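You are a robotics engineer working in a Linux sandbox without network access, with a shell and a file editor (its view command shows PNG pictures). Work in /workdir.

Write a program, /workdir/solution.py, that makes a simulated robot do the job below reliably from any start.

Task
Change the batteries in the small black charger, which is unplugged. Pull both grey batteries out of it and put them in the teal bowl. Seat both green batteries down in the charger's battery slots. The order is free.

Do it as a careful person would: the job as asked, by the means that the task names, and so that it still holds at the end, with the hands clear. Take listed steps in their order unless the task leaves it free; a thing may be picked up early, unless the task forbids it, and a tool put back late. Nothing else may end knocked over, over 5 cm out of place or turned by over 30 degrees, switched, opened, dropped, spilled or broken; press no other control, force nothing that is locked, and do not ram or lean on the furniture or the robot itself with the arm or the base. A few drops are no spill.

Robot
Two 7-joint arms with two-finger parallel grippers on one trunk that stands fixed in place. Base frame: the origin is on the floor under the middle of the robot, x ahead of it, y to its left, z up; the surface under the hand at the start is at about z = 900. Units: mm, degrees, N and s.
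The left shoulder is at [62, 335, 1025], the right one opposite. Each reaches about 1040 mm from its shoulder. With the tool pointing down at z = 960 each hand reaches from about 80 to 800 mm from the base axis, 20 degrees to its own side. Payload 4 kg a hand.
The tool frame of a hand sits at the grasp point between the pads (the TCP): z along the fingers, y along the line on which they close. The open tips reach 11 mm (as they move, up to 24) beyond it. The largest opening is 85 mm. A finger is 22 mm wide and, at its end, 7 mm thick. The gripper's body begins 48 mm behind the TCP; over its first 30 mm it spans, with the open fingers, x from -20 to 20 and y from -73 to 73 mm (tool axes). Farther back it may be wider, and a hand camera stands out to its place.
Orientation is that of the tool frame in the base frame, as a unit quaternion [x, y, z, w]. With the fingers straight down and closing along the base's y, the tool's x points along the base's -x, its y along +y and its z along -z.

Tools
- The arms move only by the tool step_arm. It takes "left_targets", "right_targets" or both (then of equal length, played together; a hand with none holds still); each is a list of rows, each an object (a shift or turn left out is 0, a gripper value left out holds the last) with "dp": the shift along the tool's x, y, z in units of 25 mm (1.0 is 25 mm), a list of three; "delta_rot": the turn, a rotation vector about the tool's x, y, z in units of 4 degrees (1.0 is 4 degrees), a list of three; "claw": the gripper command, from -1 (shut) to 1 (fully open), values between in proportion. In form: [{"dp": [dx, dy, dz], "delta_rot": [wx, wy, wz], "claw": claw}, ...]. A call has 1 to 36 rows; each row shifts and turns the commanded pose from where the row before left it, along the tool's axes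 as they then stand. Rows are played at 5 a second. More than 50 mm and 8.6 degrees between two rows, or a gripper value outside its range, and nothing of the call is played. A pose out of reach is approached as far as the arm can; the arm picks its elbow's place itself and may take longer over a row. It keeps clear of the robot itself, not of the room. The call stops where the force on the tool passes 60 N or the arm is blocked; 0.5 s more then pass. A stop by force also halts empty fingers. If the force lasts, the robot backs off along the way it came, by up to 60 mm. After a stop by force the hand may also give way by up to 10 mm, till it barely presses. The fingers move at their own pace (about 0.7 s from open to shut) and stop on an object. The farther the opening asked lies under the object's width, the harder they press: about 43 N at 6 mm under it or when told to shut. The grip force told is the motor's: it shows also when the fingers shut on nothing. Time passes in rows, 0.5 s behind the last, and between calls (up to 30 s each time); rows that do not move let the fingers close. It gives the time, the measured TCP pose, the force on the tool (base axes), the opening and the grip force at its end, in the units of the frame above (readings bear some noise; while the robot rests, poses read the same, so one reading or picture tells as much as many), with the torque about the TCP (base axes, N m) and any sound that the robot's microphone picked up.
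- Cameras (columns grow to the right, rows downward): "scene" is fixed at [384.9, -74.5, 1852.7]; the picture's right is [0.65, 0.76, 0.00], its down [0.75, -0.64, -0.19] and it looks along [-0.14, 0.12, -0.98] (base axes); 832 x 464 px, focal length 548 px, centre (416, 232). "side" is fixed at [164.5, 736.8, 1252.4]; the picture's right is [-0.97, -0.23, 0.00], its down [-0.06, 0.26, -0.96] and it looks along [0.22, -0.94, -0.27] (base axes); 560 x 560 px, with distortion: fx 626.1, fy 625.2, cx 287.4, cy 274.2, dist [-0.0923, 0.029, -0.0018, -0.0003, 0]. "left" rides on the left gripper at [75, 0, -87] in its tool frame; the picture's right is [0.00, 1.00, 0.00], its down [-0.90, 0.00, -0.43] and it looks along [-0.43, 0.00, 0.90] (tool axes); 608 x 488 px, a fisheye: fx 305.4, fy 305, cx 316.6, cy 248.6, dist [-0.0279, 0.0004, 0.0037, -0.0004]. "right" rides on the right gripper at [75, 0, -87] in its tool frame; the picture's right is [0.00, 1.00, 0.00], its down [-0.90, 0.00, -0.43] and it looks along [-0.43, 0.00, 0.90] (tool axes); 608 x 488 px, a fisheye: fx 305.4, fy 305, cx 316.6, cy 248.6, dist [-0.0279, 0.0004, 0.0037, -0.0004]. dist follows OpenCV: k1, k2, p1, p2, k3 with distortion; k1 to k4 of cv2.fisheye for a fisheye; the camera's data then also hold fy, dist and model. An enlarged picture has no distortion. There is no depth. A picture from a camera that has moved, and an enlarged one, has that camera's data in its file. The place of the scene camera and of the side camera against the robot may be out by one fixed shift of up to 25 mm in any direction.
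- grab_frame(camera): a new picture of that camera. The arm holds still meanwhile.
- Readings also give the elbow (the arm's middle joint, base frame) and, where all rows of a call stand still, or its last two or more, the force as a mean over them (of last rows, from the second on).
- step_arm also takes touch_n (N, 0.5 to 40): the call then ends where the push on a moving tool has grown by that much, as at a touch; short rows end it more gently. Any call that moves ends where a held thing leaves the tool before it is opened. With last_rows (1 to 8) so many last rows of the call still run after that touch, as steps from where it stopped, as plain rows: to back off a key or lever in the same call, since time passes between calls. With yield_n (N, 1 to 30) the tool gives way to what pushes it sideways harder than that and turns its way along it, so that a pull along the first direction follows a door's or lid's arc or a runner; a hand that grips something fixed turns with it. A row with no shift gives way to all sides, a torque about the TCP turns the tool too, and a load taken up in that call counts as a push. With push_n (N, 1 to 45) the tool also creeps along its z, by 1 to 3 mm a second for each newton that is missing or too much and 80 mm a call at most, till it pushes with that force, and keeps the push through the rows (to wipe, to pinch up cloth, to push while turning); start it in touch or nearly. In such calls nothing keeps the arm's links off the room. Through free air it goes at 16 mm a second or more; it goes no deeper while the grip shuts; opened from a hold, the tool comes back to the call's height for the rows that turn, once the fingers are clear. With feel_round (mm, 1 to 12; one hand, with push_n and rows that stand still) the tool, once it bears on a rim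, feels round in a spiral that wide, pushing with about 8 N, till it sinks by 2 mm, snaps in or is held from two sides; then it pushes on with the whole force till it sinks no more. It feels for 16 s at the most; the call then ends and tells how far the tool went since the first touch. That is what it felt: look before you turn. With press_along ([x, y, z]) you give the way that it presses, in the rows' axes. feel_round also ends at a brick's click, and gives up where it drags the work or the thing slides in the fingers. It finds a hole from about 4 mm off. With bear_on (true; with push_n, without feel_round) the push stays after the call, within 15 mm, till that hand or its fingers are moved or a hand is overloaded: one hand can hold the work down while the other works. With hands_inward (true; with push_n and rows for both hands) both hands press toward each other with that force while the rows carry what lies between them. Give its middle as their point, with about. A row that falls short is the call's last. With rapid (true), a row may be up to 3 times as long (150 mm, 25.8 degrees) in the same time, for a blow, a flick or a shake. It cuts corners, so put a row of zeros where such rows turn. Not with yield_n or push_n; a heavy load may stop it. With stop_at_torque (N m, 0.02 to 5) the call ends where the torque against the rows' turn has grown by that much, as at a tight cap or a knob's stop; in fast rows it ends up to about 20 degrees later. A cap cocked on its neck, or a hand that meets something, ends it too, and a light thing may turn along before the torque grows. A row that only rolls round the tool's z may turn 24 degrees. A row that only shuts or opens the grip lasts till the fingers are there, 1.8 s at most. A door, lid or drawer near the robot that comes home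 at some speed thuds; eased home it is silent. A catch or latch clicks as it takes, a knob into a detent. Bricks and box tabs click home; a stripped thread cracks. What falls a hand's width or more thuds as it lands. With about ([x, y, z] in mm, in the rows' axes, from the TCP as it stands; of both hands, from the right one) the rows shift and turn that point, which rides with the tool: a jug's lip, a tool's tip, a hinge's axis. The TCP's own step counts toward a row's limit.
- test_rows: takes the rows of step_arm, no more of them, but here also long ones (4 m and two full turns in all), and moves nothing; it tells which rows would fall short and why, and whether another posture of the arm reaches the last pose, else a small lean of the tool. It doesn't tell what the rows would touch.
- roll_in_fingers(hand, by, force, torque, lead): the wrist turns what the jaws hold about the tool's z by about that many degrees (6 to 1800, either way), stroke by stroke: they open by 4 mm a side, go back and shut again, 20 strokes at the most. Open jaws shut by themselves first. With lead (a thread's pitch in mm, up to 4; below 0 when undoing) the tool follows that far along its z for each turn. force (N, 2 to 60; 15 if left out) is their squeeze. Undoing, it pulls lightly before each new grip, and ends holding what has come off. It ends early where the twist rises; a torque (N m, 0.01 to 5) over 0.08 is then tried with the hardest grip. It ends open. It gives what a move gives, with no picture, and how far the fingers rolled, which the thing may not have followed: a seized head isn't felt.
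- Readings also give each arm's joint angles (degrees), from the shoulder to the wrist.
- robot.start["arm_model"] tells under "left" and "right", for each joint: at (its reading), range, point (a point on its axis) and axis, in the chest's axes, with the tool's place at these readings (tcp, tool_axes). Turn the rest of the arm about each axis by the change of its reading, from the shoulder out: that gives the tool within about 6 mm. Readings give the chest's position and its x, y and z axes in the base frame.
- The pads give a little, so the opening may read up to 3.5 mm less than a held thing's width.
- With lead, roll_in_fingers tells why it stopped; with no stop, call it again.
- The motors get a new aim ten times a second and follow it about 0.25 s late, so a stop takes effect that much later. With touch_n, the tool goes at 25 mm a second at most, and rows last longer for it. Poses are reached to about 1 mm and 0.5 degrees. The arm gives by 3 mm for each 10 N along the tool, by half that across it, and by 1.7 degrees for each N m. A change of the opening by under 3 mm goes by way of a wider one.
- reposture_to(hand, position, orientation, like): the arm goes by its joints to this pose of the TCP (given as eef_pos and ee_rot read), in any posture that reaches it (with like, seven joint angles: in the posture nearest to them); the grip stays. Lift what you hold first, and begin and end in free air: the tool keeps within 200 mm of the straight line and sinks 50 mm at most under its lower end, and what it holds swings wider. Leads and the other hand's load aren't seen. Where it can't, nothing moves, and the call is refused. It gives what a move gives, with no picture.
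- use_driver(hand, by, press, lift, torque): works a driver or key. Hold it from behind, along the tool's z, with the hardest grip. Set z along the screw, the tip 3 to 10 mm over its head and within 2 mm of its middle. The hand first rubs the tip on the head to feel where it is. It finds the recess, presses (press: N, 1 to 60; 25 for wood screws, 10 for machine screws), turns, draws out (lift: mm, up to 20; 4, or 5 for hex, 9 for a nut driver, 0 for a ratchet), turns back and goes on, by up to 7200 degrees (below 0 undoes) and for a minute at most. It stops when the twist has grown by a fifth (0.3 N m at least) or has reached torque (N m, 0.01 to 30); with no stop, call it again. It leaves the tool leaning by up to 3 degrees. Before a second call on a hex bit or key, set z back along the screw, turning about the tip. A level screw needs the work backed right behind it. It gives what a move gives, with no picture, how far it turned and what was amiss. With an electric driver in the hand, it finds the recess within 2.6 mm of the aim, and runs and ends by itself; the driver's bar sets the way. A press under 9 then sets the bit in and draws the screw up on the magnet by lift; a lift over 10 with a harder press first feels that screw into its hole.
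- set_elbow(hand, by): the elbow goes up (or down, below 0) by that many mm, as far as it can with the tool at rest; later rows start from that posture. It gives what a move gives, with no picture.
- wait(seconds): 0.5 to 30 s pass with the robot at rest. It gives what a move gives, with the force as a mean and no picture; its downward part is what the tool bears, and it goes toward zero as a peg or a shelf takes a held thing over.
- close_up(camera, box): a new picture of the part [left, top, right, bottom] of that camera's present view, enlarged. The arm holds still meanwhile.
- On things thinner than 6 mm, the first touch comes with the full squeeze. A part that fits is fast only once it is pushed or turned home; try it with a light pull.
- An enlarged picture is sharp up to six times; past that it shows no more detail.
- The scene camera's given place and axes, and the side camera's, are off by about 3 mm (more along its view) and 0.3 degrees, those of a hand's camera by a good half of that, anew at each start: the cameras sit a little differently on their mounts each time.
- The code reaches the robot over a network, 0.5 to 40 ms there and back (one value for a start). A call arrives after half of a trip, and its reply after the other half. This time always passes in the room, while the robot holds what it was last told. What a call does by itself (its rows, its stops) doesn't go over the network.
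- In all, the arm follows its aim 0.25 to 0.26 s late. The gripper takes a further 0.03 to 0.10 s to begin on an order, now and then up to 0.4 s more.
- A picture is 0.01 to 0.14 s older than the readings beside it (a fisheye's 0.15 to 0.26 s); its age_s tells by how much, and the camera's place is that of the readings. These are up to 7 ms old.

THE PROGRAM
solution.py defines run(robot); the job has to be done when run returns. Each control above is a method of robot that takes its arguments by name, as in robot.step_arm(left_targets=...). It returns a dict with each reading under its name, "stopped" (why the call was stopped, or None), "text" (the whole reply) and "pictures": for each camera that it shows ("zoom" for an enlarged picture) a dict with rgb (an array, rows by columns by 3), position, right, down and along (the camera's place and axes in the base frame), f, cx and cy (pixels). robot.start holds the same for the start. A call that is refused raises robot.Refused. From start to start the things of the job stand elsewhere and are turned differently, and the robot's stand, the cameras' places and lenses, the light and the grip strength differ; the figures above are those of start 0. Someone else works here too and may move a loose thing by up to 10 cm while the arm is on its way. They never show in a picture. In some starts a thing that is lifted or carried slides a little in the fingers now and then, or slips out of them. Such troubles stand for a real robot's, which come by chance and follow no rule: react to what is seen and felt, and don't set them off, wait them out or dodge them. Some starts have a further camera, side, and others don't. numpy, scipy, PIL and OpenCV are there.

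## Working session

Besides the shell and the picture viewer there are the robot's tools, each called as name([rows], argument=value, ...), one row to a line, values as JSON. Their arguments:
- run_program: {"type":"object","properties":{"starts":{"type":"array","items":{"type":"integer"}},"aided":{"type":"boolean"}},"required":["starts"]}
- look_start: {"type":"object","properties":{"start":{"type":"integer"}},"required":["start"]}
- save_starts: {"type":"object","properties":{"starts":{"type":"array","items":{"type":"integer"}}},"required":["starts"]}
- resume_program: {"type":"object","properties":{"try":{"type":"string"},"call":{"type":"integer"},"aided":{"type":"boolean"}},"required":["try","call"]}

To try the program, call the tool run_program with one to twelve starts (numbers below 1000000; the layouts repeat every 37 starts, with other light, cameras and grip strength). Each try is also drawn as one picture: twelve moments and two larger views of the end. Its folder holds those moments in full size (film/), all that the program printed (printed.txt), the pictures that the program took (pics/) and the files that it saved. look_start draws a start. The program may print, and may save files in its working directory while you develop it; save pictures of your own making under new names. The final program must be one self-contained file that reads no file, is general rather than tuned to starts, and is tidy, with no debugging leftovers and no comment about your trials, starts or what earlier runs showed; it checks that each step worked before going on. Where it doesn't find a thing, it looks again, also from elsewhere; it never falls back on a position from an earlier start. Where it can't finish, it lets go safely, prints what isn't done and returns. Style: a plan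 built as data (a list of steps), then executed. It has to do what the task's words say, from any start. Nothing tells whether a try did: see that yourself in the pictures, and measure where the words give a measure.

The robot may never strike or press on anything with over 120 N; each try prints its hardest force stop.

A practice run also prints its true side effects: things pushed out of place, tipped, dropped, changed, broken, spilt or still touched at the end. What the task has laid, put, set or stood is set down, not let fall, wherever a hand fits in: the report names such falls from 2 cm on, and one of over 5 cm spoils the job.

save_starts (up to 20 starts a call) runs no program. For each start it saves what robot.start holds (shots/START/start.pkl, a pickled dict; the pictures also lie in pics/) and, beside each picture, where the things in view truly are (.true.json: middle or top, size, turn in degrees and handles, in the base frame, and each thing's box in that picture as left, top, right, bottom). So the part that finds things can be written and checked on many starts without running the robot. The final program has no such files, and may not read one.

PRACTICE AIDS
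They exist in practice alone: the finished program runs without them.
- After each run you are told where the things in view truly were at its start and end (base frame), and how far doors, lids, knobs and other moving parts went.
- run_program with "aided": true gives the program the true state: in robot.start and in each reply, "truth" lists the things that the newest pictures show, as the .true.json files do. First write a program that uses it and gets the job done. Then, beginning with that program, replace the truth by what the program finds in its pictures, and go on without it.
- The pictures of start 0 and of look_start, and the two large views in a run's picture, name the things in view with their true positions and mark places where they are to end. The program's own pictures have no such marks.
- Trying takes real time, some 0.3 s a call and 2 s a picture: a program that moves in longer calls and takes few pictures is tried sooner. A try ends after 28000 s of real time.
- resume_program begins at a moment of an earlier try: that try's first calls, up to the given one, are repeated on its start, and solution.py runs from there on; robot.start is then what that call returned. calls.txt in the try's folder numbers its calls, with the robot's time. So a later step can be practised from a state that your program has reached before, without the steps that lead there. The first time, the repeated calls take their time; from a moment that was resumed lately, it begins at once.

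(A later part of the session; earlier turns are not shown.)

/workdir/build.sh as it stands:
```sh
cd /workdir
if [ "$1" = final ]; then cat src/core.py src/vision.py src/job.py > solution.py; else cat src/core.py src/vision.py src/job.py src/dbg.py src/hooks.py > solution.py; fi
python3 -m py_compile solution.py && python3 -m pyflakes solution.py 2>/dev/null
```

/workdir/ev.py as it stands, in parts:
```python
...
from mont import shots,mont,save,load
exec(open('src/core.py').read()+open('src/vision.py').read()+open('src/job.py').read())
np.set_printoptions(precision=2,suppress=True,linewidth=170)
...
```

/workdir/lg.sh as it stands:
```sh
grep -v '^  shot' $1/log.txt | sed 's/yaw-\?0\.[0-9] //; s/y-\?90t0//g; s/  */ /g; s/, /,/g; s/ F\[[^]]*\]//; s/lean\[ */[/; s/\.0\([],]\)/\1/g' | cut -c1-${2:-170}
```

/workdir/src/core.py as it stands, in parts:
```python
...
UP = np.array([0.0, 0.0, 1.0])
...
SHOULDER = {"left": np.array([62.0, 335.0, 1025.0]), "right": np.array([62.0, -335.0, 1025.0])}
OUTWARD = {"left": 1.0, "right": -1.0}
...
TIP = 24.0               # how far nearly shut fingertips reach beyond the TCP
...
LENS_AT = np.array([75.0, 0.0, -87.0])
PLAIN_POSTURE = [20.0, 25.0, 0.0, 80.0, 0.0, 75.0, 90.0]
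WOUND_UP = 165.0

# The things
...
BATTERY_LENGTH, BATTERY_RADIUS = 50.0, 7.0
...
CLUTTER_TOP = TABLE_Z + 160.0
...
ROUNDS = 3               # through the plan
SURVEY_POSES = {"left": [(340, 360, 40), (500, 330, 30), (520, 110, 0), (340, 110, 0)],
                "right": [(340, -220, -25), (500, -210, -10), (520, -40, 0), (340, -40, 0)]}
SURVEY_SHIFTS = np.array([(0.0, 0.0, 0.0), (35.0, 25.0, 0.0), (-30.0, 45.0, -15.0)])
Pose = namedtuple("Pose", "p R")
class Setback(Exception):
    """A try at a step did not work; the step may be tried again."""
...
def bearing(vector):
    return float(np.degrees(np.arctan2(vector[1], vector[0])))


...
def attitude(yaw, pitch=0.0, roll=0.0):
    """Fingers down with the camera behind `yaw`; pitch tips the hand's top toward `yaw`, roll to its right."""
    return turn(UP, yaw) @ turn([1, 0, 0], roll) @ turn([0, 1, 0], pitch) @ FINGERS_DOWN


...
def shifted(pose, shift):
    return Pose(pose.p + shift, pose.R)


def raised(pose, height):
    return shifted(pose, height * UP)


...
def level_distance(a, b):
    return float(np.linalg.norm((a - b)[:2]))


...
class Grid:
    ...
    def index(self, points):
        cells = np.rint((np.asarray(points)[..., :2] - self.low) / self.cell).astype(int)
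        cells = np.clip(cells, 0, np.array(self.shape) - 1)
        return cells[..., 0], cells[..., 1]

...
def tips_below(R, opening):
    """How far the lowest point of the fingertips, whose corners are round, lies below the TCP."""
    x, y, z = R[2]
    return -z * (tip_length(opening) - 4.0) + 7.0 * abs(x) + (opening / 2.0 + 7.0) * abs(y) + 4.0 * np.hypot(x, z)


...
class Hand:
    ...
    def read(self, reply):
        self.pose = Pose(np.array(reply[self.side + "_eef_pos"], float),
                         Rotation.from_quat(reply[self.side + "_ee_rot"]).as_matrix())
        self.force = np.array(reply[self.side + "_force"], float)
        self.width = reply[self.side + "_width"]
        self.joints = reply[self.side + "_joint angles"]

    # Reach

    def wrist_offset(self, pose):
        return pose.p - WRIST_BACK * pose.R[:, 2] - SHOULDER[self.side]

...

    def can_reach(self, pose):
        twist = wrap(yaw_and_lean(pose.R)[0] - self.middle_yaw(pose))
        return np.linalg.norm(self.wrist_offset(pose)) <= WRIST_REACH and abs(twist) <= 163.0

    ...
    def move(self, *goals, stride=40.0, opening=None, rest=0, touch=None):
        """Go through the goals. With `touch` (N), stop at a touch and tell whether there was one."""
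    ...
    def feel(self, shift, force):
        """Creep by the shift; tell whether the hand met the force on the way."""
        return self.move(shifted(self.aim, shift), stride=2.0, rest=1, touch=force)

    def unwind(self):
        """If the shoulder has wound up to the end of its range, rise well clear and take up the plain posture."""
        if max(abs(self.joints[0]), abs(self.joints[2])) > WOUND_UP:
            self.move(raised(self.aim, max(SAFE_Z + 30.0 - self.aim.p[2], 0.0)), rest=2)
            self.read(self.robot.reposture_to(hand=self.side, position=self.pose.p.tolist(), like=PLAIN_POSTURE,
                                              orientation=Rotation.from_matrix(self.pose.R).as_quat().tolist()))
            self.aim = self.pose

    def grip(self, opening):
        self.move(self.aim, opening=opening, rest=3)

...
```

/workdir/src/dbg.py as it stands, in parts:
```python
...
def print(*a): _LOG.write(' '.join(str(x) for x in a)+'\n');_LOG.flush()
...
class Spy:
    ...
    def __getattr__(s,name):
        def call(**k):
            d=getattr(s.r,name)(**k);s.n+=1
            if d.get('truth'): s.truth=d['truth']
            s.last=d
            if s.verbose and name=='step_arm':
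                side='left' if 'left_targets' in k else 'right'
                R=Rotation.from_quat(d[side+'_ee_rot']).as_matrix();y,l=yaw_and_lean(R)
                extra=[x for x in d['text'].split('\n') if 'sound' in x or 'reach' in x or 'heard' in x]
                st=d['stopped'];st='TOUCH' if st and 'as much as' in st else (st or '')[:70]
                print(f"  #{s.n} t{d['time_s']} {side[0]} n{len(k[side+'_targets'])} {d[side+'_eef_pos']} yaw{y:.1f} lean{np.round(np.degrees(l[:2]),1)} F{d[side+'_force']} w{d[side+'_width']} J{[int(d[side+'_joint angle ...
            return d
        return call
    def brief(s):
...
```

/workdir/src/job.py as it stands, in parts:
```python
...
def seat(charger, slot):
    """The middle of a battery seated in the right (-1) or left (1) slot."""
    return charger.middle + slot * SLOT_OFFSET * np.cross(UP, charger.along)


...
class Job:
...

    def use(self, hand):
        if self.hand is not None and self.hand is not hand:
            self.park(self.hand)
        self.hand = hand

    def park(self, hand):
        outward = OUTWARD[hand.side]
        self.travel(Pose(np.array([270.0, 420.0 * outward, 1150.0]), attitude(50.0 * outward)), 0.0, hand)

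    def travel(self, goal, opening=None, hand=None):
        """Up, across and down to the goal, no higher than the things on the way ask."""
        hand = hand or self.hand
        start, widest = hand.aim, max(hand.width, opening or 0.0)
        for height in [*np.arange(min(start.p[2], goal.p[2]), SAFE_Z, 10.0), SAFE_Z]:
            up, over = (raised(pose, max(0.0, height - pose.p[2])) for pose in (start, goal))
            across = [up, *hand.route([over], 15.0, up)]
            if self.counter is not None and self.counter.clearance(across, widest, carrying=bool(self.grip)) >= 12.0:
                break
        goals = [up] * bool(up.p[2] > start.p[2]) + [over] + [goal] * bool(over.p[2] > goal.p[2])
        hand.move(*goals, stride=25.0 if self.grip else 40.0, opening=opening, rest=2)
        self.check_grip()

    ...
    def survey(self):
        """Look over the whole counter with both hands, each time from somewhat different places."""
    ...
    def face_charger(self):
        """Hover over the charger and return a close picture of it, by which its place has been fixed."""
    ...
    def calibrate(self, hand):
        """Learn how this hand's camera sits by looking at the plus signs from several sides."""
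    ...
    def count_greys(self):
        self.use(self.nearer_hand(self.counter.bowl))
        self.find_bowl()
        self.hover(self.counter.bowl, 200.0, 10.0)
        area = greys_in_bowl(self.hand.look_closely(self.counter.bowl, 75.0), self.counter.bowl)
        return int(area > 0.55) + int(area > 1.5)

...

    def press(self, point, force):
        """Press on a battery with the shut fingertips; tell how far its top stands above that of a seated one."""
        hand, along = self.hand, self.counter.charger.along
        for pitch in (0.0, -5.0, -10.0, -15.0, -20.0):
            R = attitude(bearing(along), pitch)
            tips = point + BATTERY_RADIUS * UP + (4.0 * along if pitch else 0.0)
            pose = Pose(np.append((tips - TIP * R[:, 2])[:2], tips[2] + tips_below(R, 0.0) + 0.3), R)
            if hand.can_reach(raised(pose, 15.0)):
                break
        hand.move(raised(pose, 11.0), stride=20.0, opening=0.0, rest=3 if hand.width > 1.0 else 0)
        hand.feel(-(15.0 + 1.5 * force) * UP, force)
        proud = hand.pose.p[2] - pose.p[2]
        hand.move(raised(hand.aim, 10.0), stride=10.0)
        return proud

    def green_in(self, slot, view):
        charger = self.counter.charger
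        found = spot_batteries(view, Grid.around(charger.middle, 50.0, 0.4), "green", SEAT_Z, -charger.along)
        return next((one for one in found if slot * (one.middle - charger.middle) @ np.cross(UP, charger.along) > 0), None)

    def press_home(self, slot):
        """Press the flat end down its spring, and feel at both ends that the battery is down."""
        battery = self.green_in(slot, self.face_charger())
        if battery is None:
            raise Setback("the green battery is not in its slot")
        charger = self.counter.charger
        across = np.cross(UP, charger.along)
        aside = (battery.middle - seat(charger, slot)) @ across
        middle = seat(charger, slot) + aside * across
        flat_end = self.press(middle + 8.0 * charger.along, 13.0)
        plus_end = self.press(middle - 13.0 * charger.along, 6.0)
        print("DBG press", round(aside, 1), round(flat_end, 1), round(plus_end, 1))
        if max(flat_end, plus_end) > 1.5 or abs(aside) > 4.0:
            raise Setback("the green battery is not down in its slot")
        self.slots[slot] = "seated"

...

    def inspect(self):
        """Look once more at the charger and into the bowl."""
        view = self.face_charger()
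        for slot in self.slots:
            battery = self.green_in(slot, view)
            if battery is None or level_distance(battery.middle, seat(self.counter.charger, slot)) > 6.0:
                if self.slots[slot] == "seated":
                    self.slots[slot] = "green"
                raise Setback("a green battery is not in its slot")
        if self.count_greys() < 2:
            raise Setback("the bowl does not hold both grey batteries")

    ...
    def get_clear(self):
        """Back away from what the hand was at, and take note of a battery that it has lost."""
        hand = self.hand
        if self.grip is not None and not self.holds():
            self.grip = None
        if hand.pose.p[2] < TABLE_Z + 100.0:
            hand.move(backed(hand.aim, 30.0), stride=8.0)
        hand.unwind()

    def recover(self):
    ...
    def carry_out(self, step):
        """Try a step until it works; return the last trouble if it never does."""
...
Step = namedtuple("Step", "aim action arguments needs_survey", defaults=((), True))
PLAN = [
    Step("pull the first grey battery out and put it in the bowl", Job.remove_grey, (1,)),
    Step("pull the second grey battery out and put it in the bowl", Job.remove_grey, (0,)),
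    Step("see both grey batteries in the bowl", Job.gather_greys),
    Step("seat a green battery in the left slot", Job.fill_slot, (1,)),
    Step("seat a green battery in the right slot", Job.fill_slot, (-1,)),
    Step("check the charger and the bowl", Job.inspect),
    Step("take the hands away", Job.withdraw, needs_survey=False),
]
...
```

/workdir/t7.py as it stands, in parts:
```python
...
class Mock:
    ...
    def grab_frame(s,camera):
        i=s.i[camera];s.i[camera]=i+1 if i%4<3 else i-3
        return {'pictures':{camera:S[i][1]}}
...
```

```bash
cd /workdir && python3 - <<'E'
p='src/job.py';s=open(p).read()
def rep(a,b,n=1):
    global s
    assert s.count(a)==n,(a,s.count(a));s=s.replace(a,b)
def between(a,b,new):
    global s
    i=s.index(a);j=s.index(b,i) if b else len(s);s=s[:i]+new+s[j:]
between('    def use(self, hand):','    def park','''    def use(self, hand):
        if hand is not self.hand:
            if self.hand is not None:
                self.park(self.hand)
            self.hand = hand
            if hand.winding > 40.0:
                self.unwind()

    def unwind(self):
        """Take up the plain posture, in free air and where the upper arm stands upright, so that little swings."""
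        self.travel(Pose(np.array([335.0, 175.0 * OUTWARD[self.hand.side], 1180.0]), attitude(30.0 * OUTWARD[self.hand.side])))
        self.hand.take_plain_posture()

''')
rep("        hand.unwind()\n","        if hand.winding > 160.0:\n            self.unwind()\n")
open(p,'w').write(s)
p='src/core.py';s=open(p).read()
between('    def unwind(self):','    def grip(self, opening)','''    def take_plain_posture(self):
        like = [*PLAIN_POSTURE, self.joints[6]]
        self.read(self.robot.reposture_to(hand=self.side, position=self.pose.p.tolist(), like=like,
                                          orientation=Rotation.from_matrix(self.pose.R).as_quat().tolist()))
        self.aim = self.pose

''')
rep("PLAIN_POSTURE = [20.0, 25.0, 0.0, 80.0, 0.0, 75.0, 90.0]\nWOUND_UP = 165.0\n","PLAIN_POSTURE = [30.0, 0.0, 0.0, 82.0, 0.0, 98.0]  # the first six joints, with the elbow over the shoulder\n")
rep('''_joint angles"]
''','''_joint angles"]
        self.winding = max(abs(self.joints[0]), abs(self.joints[2]))
''')
open(p,'w').write(s)
p='src/dbg.py';s=open(p).read()
rep("            return d\n","            if name=='reposture_to': print('  REPOSTURE',d['time_s'],d[k['hand']+'_eef_pos'],d[k['hand']+'_joint angles'],d['stopped'],d['text'][:150].replace('\\n',' '))\n            return d\n")
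s+='''def resumed_job(robot):
    d=robot.wait(seconds=.5)
    robot.start={**d,'pictures':{s:robot.grab_frame(camera=s)['pictures'][s] for s in('left','right')}}
    return Job(robot)
'''
open(p,'w').write(s)
E
cat > tb.sh <<'E'
cd /workdir; cat src/core.py src/vision.py src/job.py src/dbg.py $1 src/hooks.py > solution.py; python3 -m py_compile solution.py
E
cat > x1.py <<'E'
def run(robot):
    job=resumed_job(robot);job.slots={-1:'seated',1:'seated'}
    job.survey();hand=job.hands[1];job.calibrate(hand)
    for force,gain in ((6.,1.),(6.,2.),(10.,1.5),(4.,1.5)):
        b=job.green_in(1,job.face_charger());ch=job.counter.charger;across=np.cross(UP,ch.along)
        aside=(b.middle-seat(ch,1))@across
        want=-aside if abs(aside)>2 else 4.
        print('DBG aside',aside,'want',want,force,gain)
        R=attitude(bearing(ch.along),-5.)
        tips=seat(ch,1)+(aside-want*gain/4)*across+BATTERY_RADIUS*UP+4*ch.along
        pose=Pose(np.append((tips-TIP*R[:,2])[:2],tips[2]+tips_below(R,0.)+.3),R)
        hand.move(raised(pose,11.),stride=20.,opening=0.,rest=3)
        hand.feel(-25*UP,force)
        hand.move(shifted(raised(hand.aim,-.3*force),gain*want*across),stride=1.,rest=1)
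        hand.move(raised(hand.aim,14.),stride=5.)
    b=job.green_in(1,job.face_charger());ch=job.counter.charger;print('DBG aside',(b.middle-seat(ch,1))@np.cross(UP,ch.along))
E
sh tb.sh x1.py
```

```text
(no output)
```

resume_program(try="runs/021_start71", call=131, aided=true)

```text
start 71: the program crashed; ended at 284 s after 36 calls; force stops 0; side effects: teal baby bowl was pushed out of place; picture: runs/022_start71/film.png
truly, at the start (base frame, mm): spent battery middle [637.0, -32.0, 932.0], turned 90.0 degrees; teal baby bowl middle [717.0, -287.0, 921.0], turned -108.0 degrees; spent battery middle [637.0, -8.0, 932.0], turned 90.0 degrees; rechargeable battery middle [438.0, 318.0, 907.0], turned 90.0 degrees; battery charger bay top [637.0, -20.0, 921.0], turned -90.0 degrees; rechargeable battery middle [401.0, -216.0, 907.0], turned 90.0 degrees; empty drink can middle [450.0, -320.0, 957.0], turned 90.0 degrees; battery charger middle [630.0, -20.0, 916.0], turned -90.0 degrees; battery charger right contact spring middle [665.0, -33.0, 928.0], slid to 0.9 (shut 0.0, open 4.0); battery charger left contact spring middle [665.0, -7.0, 928.0], slid to 0.9 (shut 0.0, open 4.0); iron heat dial middle [690.0, 235.0, 979.0], turned to 0.0 degrees (shut 0.0, open 270.0)
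truly, at the end (base frame, mm): spent battery middle [636.0, -33.0, 931.0], turned 90.0 degrees; teal baby bowl middle [724.0, -358.0, 921.0], turned -108.0 degrees; spent battery middle [636.0, -7.0, 931.0], turned 90.0 degrees; rechargeable battery middle [635.0, -20.0, 934.0], turned -90.0 degrees; battery charger bay top [637.0, -20.0, 921.0], turned -90.0 degrees; rechargeable battery middle [402.0, -212.0, 907.0], turned 90.0 degrees; battery charger right contact spring middle [665.0, -33.0, 928.0], slid to 1.0 (shut 0.0, open 4.0); battery charger left contact spring middle [665.0, -7.0, 928.0], slid to 1.0 (shut 0.0, open 4.0); battery charger middle [630.0, -20.0, 916.0], turned -90.0 degrees; battery charger cord middle [724.0, -35.0, 922.0]; battery charger plug middle [810.0, -20.0, 921.0], turned -90.0 degrees; iron heat dial middle [690.0, 235.0, 979.0], turned to 0.0 degrees (shut 0.0, open 270.0); iron middle [690.0, 250.0, 976.0], turned -90.0 degrees; iron plug middle [934.0, 250.0, 1070.0], turned -90.0 degrees; empty drink can middle [450.0, -320.0, 957.0], turned 90.0 degrees; hand brush middle [410.0, 810.0, 939.0], turned -90.0 degrees
truly, parts that move: battery charger right contact spring slides from 0 (shut) to 4 (open) mm: 0.9 at the start, 0.9 to 1 on the way, 1 at the end; battery charger left contact spring slides from 0 (shut) to 4 (open) mm: 0.9 at the start, 0.9 to 1 on the way, 1 at the end; iron heat dial turns from 0 (shut) to 270 (open) degrees: 0 at the start, 0 to 0 on the way, 0 at the end; can crusher lever turns from -8 (shut) to 50 (open) degrees: 50 at the start, 50 to 50 on the way, 50 at the end; nappy unit top drawer slides from 0 (shut) to 400 (open) mm: 0 at the start, 0 to 0 on the way, 0 at the end; dog unit drawer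 slides from 0 (shut) to 400 (open) mm: 0 at the start, 0 to 0 on the way, 0 at the end; nappy unit second drawer slides from 0 (shut) to 400 (open) mm: 0 at the start, 0 to 0 on the way, 0 at the end
Traceback (most recent call last):
  File "solution.py", line 1409, in run
    try: _run(spy)
         ~~~~^^^^^
  File "solution.py", line 1365, in run
    aside=(b.middle-seat(ch,1))@across
           ^^^^^^^^
AttributeError: 'NoneType' object has no attribute 'middle'
```

```bash
cd /workdir && python3 - <<'E'
s=open('x1.py').read()
s=s.replace("""    job=resumed_job(robot);job.slots={-1:'seated',1:'seated'}
    job.survey();hand=job.hands[1];job.calibrate(hand)
""","""    job=Job(robot)
    for step in PLAN[:-2]: job.carry_out(step)
    hand=job.hand
""")
open('x1.py','w').write(s)
E
sh tb.sh x1.py
```

```text
(no output)
```

run_program(starts=[54], aided=true)

```text
start 54: the program crashed; ended at 274 s after 165 calls; force stops 0; side effects: none; picture: runs/023_start54/film.png
truly, at the start (base frame, mm): spent battery middle [537.0, 18.0, 932.0], turned 90.0 degrees; teal baby bowl middle [396.0, -106.0, 921.0], turned -113.0 degrees; spent battery middle [537.0, 42.0, 932.0], turned 90.0 degrees; rechargeable battery middle [246.0, 342.0, 907.0], turned 90.0 degrees; battery charger bay top [537.0, 30.0, 921.0], turned -90.0 degrees; rechargeable battery middle [472.0, 114.0, 907.0], turned 90.0 degrees; iron heat dial middle [590.0, 285.0, 979.0], turned to 0.0 degrees (shut 0.0, open 270.0); empty drink can middle [350.0, -270.0, 957.0], turned 90.0 degrees; iron middle [590.0, 300.0, 976.0], turned -90.0 degrees; battery charger middle [530.0, 30.0, 916.0], turned -90.0 degrees; battery charger right contact spring middle [565.0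, 17.0, 928.0], slid to 0.9 (shut 0.0, open 4.0); battery charger left contact spring middle [565.0, 43.0, 928.0], slid to 0.9 (shut 0.0, open 4.0); battery charger cord middle [624.0, 14.0, 922.0]; can crusher lever middle [538.0, -450.0, 1153.0], turned to 50.0 degrees (shut -8.0, open 50.0); face flannel middle [554.0, 499.0, 901.0]; nappy unit top drawer middle [442.0, 254.0, 758.0], slid to 0.0 (shut 0.0, open 400.0)
truly, at the end (base frame, mm): spent battery middle [394.0, -121.0, 911.0], turned 90.0 degrees; teal baby bowl middle [396.0, -106.0, 921.0], turned -113.0 degrees; spent battery middle [395.0, -91.0, 911.0], turned 90.0 degrees; rechargeable battery middle [531.0, 24.0, 931.0], turned -91.0 degrees; battery charger bay top [532.0, 37.0, 921.0], turned -91.0 degrees; rechargeable battery middle [532.0, 51.0, 931.0], turned -91.0 degrees; battery charger right contact spring middle [560.0, 24.0, 928.0], slid to 1.4 (shut 0.0, open 4.0); battery charger left contact spring middle [560.0, 50.0, 928.0], slid to 1.4 (shut 0.0, open 4.0); battery charger middle [525.0, 38.0, 916.0], turned -91.0 degrees; battery charger cord middle [620.0, 19.0, 922.0]; battery charger plug middle [710.0, 30.0, 921.0], turned -92.0 degrees; iron heat dial middle [590.0, 285.0, 979.0], turned to 0.0 degrees (shut 0.0, open 270.0); empty drink can middle [350.0, -270.0, 957.0], turned 90.0 degrees; iron middle [590.0, 300.0, 976.0], turned -90.0 degrees; can crusher lever middle [538.0, -450.0, 1153.0], turned to 50.0 degrees (shut -8.0, open 50.0); nappy unit top drawer middle [442.0, 254.0, 758.0], slid to 0.0 (shut 0.0, open 400.0)
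truly, parts that move: iron heat dial turns from 0 (shut) to 270 (open) degrees: 0 at the start, 0 to 0 on the way, 0 at the end; battery charger right contact spring slides from 0 (shut) to 4 (open) mm: 0.9 at the start, -0 to 1.4 on the way, 1.4 at the end; battery charger left contact spring slides from 0 (shut) to 4 (open) mm: 0.9 at the start, -0 to 1.5 on the way, 1.4 at the end; can crusher lever turns from -8 (shut) to 50 (open) degrees: 50 at the start, 50 to 50 on the way, 50 at the end; nappy unit top drawer slides from 0 (shut) to 400 (open) mm: 0 at the start, 0 to 0 on the way, 0 at the end; nappy unit second drawer slides from 0 (shut) to 400 (open) mm: 0 at the start, 0 to 0 on the way, 0 at the end
Traceback (most recent call last):
  File "solution.py", line 1412, in run
    print('END calls',spy.n,'shots',len(SHOTS),'cpu',round(_time.process_time()-t0),'t',spy.last['time_s'])
                                                                                        ~~~~~~~~^^^^^^^^^^
KeyError: 'time_s'
```

```bash
cd /workdir && r=$(ls -d runs/* | tail -1); grep -B2 -A2 REPOST $r/log.txt | cut -c1-200; sh lg.sh $r | grep -A100 -m1 "DBG aside" | grep -v "^>" | sed 's/ J\[[^]]*\]//'
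```

```text
  #2 t5.2 r n11 [269.7, -421.0, 1147.9] yaw-50.2 lean[ 0.1 -0. ] F[0.1, 0.0, 1.2] w0.1 J[13, -14, 26, 142]   
  #3 t7.5 l n9 [336.1, 174.7, 1179.1] yaw29.9 lean[-0.2 -0.1] F[-0.4, -0.9, -0.5] w0.0 J[83, -1, 54, 120]   | Sl0.9 Sr0.9 ch(530,30,916)y-90t0
  REPOSTURE 10.8 [336.0, 174.2, 1178.9] [83.7, -1.1, 54.2, 82.8, 0.8, 97.7, 120.6] None time_s: 10.8 left_eef_pos: [336.0, 174.2, 1178.9] left_ee_rot: [-0.259, 0.966, -0.001, 0.0] left_force: [0.1, 0.
  #5 t12.7 l n7 [340.5, 359.7, 1128.2] yaw39.6 lean[ 4.9 -6.2] F[-0.6, -0.4, 0.1] w0.0 J[74, -21, 50, 114]   
  shot 0 _run_code survey
--
  #70 t118.0 r n14 [269.7, -420.3, 1147.7] yaw-50.1 lean[0.  0.4] F[0.3, -0.5, 0.7] w0.0 J[0, -12, 16, 146]   
  #71 t120.4 l n9 [336.1, 176.2, 1180.8] yaw29.5 lean[-0.1  0.2] F[-0.9, 0.1, -0.2] w0.0 J[107, -3, 75, 118]   | Sl0.0 Sr0.0 ch(529,30,916)y-90t0
  REPOSTURE 124.6 [335.7, 176.5, 1180.5] [72.4, -0.7, 43.6, 82.4, 0.3, 98.1, 121.7] None time_s: 124.6 left_eef_pos: [335.7, 176.5, 1180.5] left_ee_rot: [-0.255, 0.967, -0.001, -0.001] left_force: [-0
  #73 t126.8 l n8 [528.4, 146.4, 1109.7] yaw29.5 lean[0.1 0.1] F[-0.6, -1.0, -0.2] w0.0 J[44, 30, 46, 145]   
  shot 23 find_battery see_battery
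DBG aside 0.9811598316390078 want 4.0 6.0 1.0
 #142 t239.8 l n5 [535.7,41.6,974.5] [0.1 -5. ] w0.1 
 #143 t242.4 l n14 [534.3,42.1,962.2] [0.1 -5. ] w0.1 TOUCH 
 #144 t244.2 l n6 [534.4,45.5,962.2] [0.3 -5.2] w0.1 | ch(526,31,916) gr(532,17,931)y-90t15 gr(532,44,931)y-90t17
 #145 t245.3 l n3 [534.2,45.7,973.6] [0.5 -5. ] w0.1 
 #146 t246.7 l n4 [552.3,29.5,995.4] [0.3 0.1] w0.1 
DBG aside 1.0839996538037244 want 4.0 6.0 2.0
 #148 t248.7 l n5 [534.4,42,971.8] [0.5 -5. ] w0.1 
 #149 t250.9 l n14 [534.8,43,962] [0.5 -4.9] w0.1 TOUCH | gr(532,44,931)y-90t15
 #150 t253.4 l n10 [533.7,50.8,962.3] [0.4 -4.9] w0.1 | Sl1.5 ch(525,34,916) gr(531,20,931)y-90t15 gr(531,50,931)y-90t32
 #151 t254.6 l n3 [533.8,50.2,974.2] [0.5 -5. ] w0.1 | Sl1.4 gr(531,50,931)y-90t34
 #152 t255.9 l n4 [552.3,30.2,996.3] [-0.3 -0.2] w0.1 
DBG aside 3.216679866074481 want -3.216679866074481 10.0 1.5
 #154 t257.9 l n5 [534.4,49.5,973.1] [-0.3 -5. ] w0.1 
 #155 t260.6 l n14 [533.8,50,962.3] [-0.5 -5.2] w0.1 TOUCH | gr(531,49,931)y-90t31
 #156 t262.6 l n7 [533.6,45.9,962.2] [-0.5 -5.2] w0.1 | Sl1.5 gr(531,47,931)y-90t15
 #157 t263.7 l n3 [532.9,45.4,974.2] [-0.5 -5.2] w0.1 | Sl1.4
 #158 t265.1 l n4 [551.4,34.6,996.6] [0.2 -0.1] w0.1 
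DBG aside 0.9684497702413161 want 4.0 4.0 1.5
 #160 t267.0 l n5 [534,46,973.5] [0.2 -4.9] w0.1 
 #161 t269.3 l n14 [533.6,46.4,962.2] [0.2 -4.9] w0.1 TOUCH 
 #162 t271.4 l n8 [533.4,52.3,961.9] [0.1 -4.9] w0.1 | ch(525,37,916)y-91t0 gr(531,23,931)y-91t15 gr(532,51,931)y-91t17
 #163 t272.6 l n3 [533.8,54.2,974.2] [0.2 -4.9] w0.1 | ch(525,38,916)y-91t0 gr(531,24,931)y-91t15
 #164 t273.9 l n4 [551.2,34.3,996.3] [-0. -0.1] w0.1 
DBG aside 1.1569457946988744
```

```bash
cd /workdir && python3 - <<'E'
p='src/job.py';s=open(p).read()
def rep(a,b,n=1):
    global s
    assert s.count(a)==n,(a,s.count(a));s=s.replace(a,b)
def between(a,b,new):
    global s
    i=s.index(a);j=s.index(b,i) if b else len(s);s=s[:i]+new+s[j:]
between('    def use(self, hand):','    def park','''    def use(self, hand):
        if self.hand is not None and self.hand is not hand:
            self.park(self.hand)
        self.hand = hand

    def unwind(self, hand):
        """Take up the plain posture, in free air and where the upper arm stands upright, so that little swings."""
        outward = OUTWARD[hand.side]
        upright = Pose(np.array([335.0, 175.0 * outward, 1180.0]), attitude(30.0 * outward))
        if abs(hand.joints[0]) < 172.0 or hand.pose.p[2] < CLUTTER_TOP:
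            self.travel(upright, hand=hand)
        hand.take_plain_posture(upright)

''')
rep("        if hand.winding > 160.0:\n            self.unwind()\n","")
rep('''        start, widest = hand.aim,''','''        if hand.wound_up() and level_distance(goal.p, SHOULDER[hand.side]) > 380.0:
            self.unwind(hand)
        start, widest = hand.aim,''')
rep('''        print("DBG press", round(aside, 1), round(flat_end, 1), round(plus_end, 1))
        if max(flat_end, plus_end) > 1.5 or abs(aside) > 4.0:''','''        print("DBG press", round(aside, 1), round(flat_end, 1), round(plus_end, 1))
        if max(flat_end, plus_end) > 1.5:''')
rep('''    def press(self, point, force):
        """Press on a battery with the shut fingertips; tell how far its top stands above that of a seated one."""''','''    def press(self, point, force, stroke=0.0):
        """Press on a battery with the shut fingertips, which then stroke it that far to the left.

        Tell how far its top stands above that of a seated battery.
        """''')
rep('''        hand.move(raised(hand.aim, 10.0), stride=10.0)
''','''        if stroke:
            hand.move(shifted(raised(hand.aim, -0.3 * force), stroke * np.cross(UP, along)), stride=1.0, rest=1)
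        hand.move(raised(hand.aim, 12.0), stride=10.0)
''')
between('    def inspect(self):','        if self.count_greys() < 2','''    def centre_greens(self):
        """Look at the seated batteries, and roll any that sits to one side back to the middle of its slot."""
        for _ in range(4):
            view, offsets = self.face_charger(), {}
            across = np.cross(UP, self.counter.charger.along)
            for slot in self.slots:
                battery = self.green_in(slot, view)
                if battery is None:
                    if self.slots[slot] == "seated":
                        self.slots[slot] = "green"
                    raise Setback("a green battery is not in its slot")
                offsets[slot] = (battery.middle - seat(self.counter.charger, slot)) @ across
            slot, aside = max(offsets.items(), key=lambda item: abs(item[1]))
            if abs(aside) < 2.5:
                return
            self.press(seat(self.counter.charger, slot) + 1.4 * aside * across, 12.0, -1.8 * aside)
        if abs(aside) > 4.0:
            raise Setback("a green battery sits to one side of its slot")

    def check_bowl(self):
''')
rep('''    def check_bowl(self):
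        if self.count_greys() < 2:
            raise Setback("the bowl does not hold both grey batteries")

''','')
rep('''    Step("check the charger and the bowl", Job.inspect),
''','''    Step("see both green batteries in the middle of their slots", Job.centre_greens),
    Step("see both grey batteries still in the bowl", Job.gather_greys),
''')
open(p,'w').write(s)
p='src/core.py';s=open(p).read()
between('    def take_plain_posture(self):','    def grip(self, opening)','''    def take_plain_posture(self, pose):
        self.read(self.robot.reposture_to(hand=self.side, position=pose.p.tolist(), like=PLAIN_POSTURE,
                                          orientation=Rotation.from_matrix(pose.R).as_quat().tolist()))
        self.aim = self.pose

''')
rep("PLAIN_POSTURE = [30.0, 0.0, 0.0, 82.0, 0.0, 98.0]  # the first six joints, with the elbow over the shoulder\n","PLAIN_POSTURE = [30.0, 0.0, 0.0, 82.0, 0.0, 98.0, 120.0]  # joint angles with the elbow over the shoulder\n")
rep('''        self.winding = max(abs(self.joints[0]), abs(self.joints[2]))
''','')
rep('''    def can_reach(self, pose):''','''    def wound_up(self):
        """Whether the first joint stands so far round that reaching out would run it to the end of its range."""
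        return abs(self.joints[0] + OUTWARD[self.side] * bearing(self.wrist_offset(self.pose))) > 70.0

    def can_reach(self, pose):''')
rep("(340, 360, 40)","(385, 350, 40)");rep("(340, -220, -25)","(360, -220, -25)")
open(p,'w').write(s)
p='src/hooks.py';s=open(p).read()
rep("spy.last['time_s']","spy.last.get('time_s')")
open(p,'w').write(s)
E
sh build.sh; cat t7.py | head -50
```

```text
# crude kinematic mock: catches plain programming errors before a real try
from ev import *
import builtins
run_dir=sys.argv[1];S=shots(run_dir)
class Mock:
    class Refused(Exception): pass
    def __init__(s):
        s.start=load(24);s.d={k:v for k,v in s.start.items()};s.n=0;s.i={'left':0,'right':8}
    def step_arm(s,touch_n=None,**k):
        side='left' if 'left_targets' in k else 'right';rows=k[side+'_targets'];assert 1<=len(rows)<=36
        p=np.array(s.d[side+'_eef_pos']);R=Rotation.from_quat(s.d[side+'_ee_rot']).as_matrix()
        for r in rows:
            dp=np.array(r.get('dp',[0,0,0]))*25;w=np.array(r.get('delta_rot',[0,0,0]))*4
            assert np.linalg.norm(dp)<=50 and np.linalg.norm(w)<=8.6,(dp,w)
            p=p+R@dp;R=R@Rotation.from_rotvec(np.radians(w)).as_matrix()
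            if 'claw' in r: s.d[side+'_width']=(r['claw']+1)*42.5 if r['claw']>-1 or p[2]>990 else 13.5
        s.d[side+'_eef_pos']=p.tolist();s.d[side+'_ee_rot']=Rotation.from_matrix(R).as_quat().tolist();s.d['stopped']=None;s.d['text']='';s.n+=1
        y,l=yaw_and_lean(R);print('  ',side,len(rows),p,round(y),np.degrees(l[:2]),s.d[side+'_width'])
        return dict(s.d)
    def grab_frame(s,camera):
        i=s.i[camera];s.i[camera]=i+1 if i%4<3 else i-3
        return {'pictures':{camera:S[i][1]}}
    def close_up(s,camera,box):
        print('   box',box);return {'pictures':{'zoom':S[5][1]}}
m=Mock()
j=Job(m);j.survey()
c=j.counter.charger
import ev
ev.spot_marks=lambda v,n,r,f=None: marks_of(c)
ev.fit_mount=lambda s:(np.zeros(6),0.1)
ev.spot_bowl=lambda v,g: j.counter.bowl
ev.greys_in_bowl=lambda v,b:2
Job.see_battery=lambda s,k,r,p=None:k
ev.spot_held=lambda v,h:h
Job.green_in=lambda s,slot,v:Battery('green',seat(c,slot),-c.along)
Job.press_=Job.press
Job.press=lambda s,*a:(s.press_(*a),0)[1]
for st in PLAN:
    print(st.aim);st.action(j,*st.arguments)
print(m.n)
```

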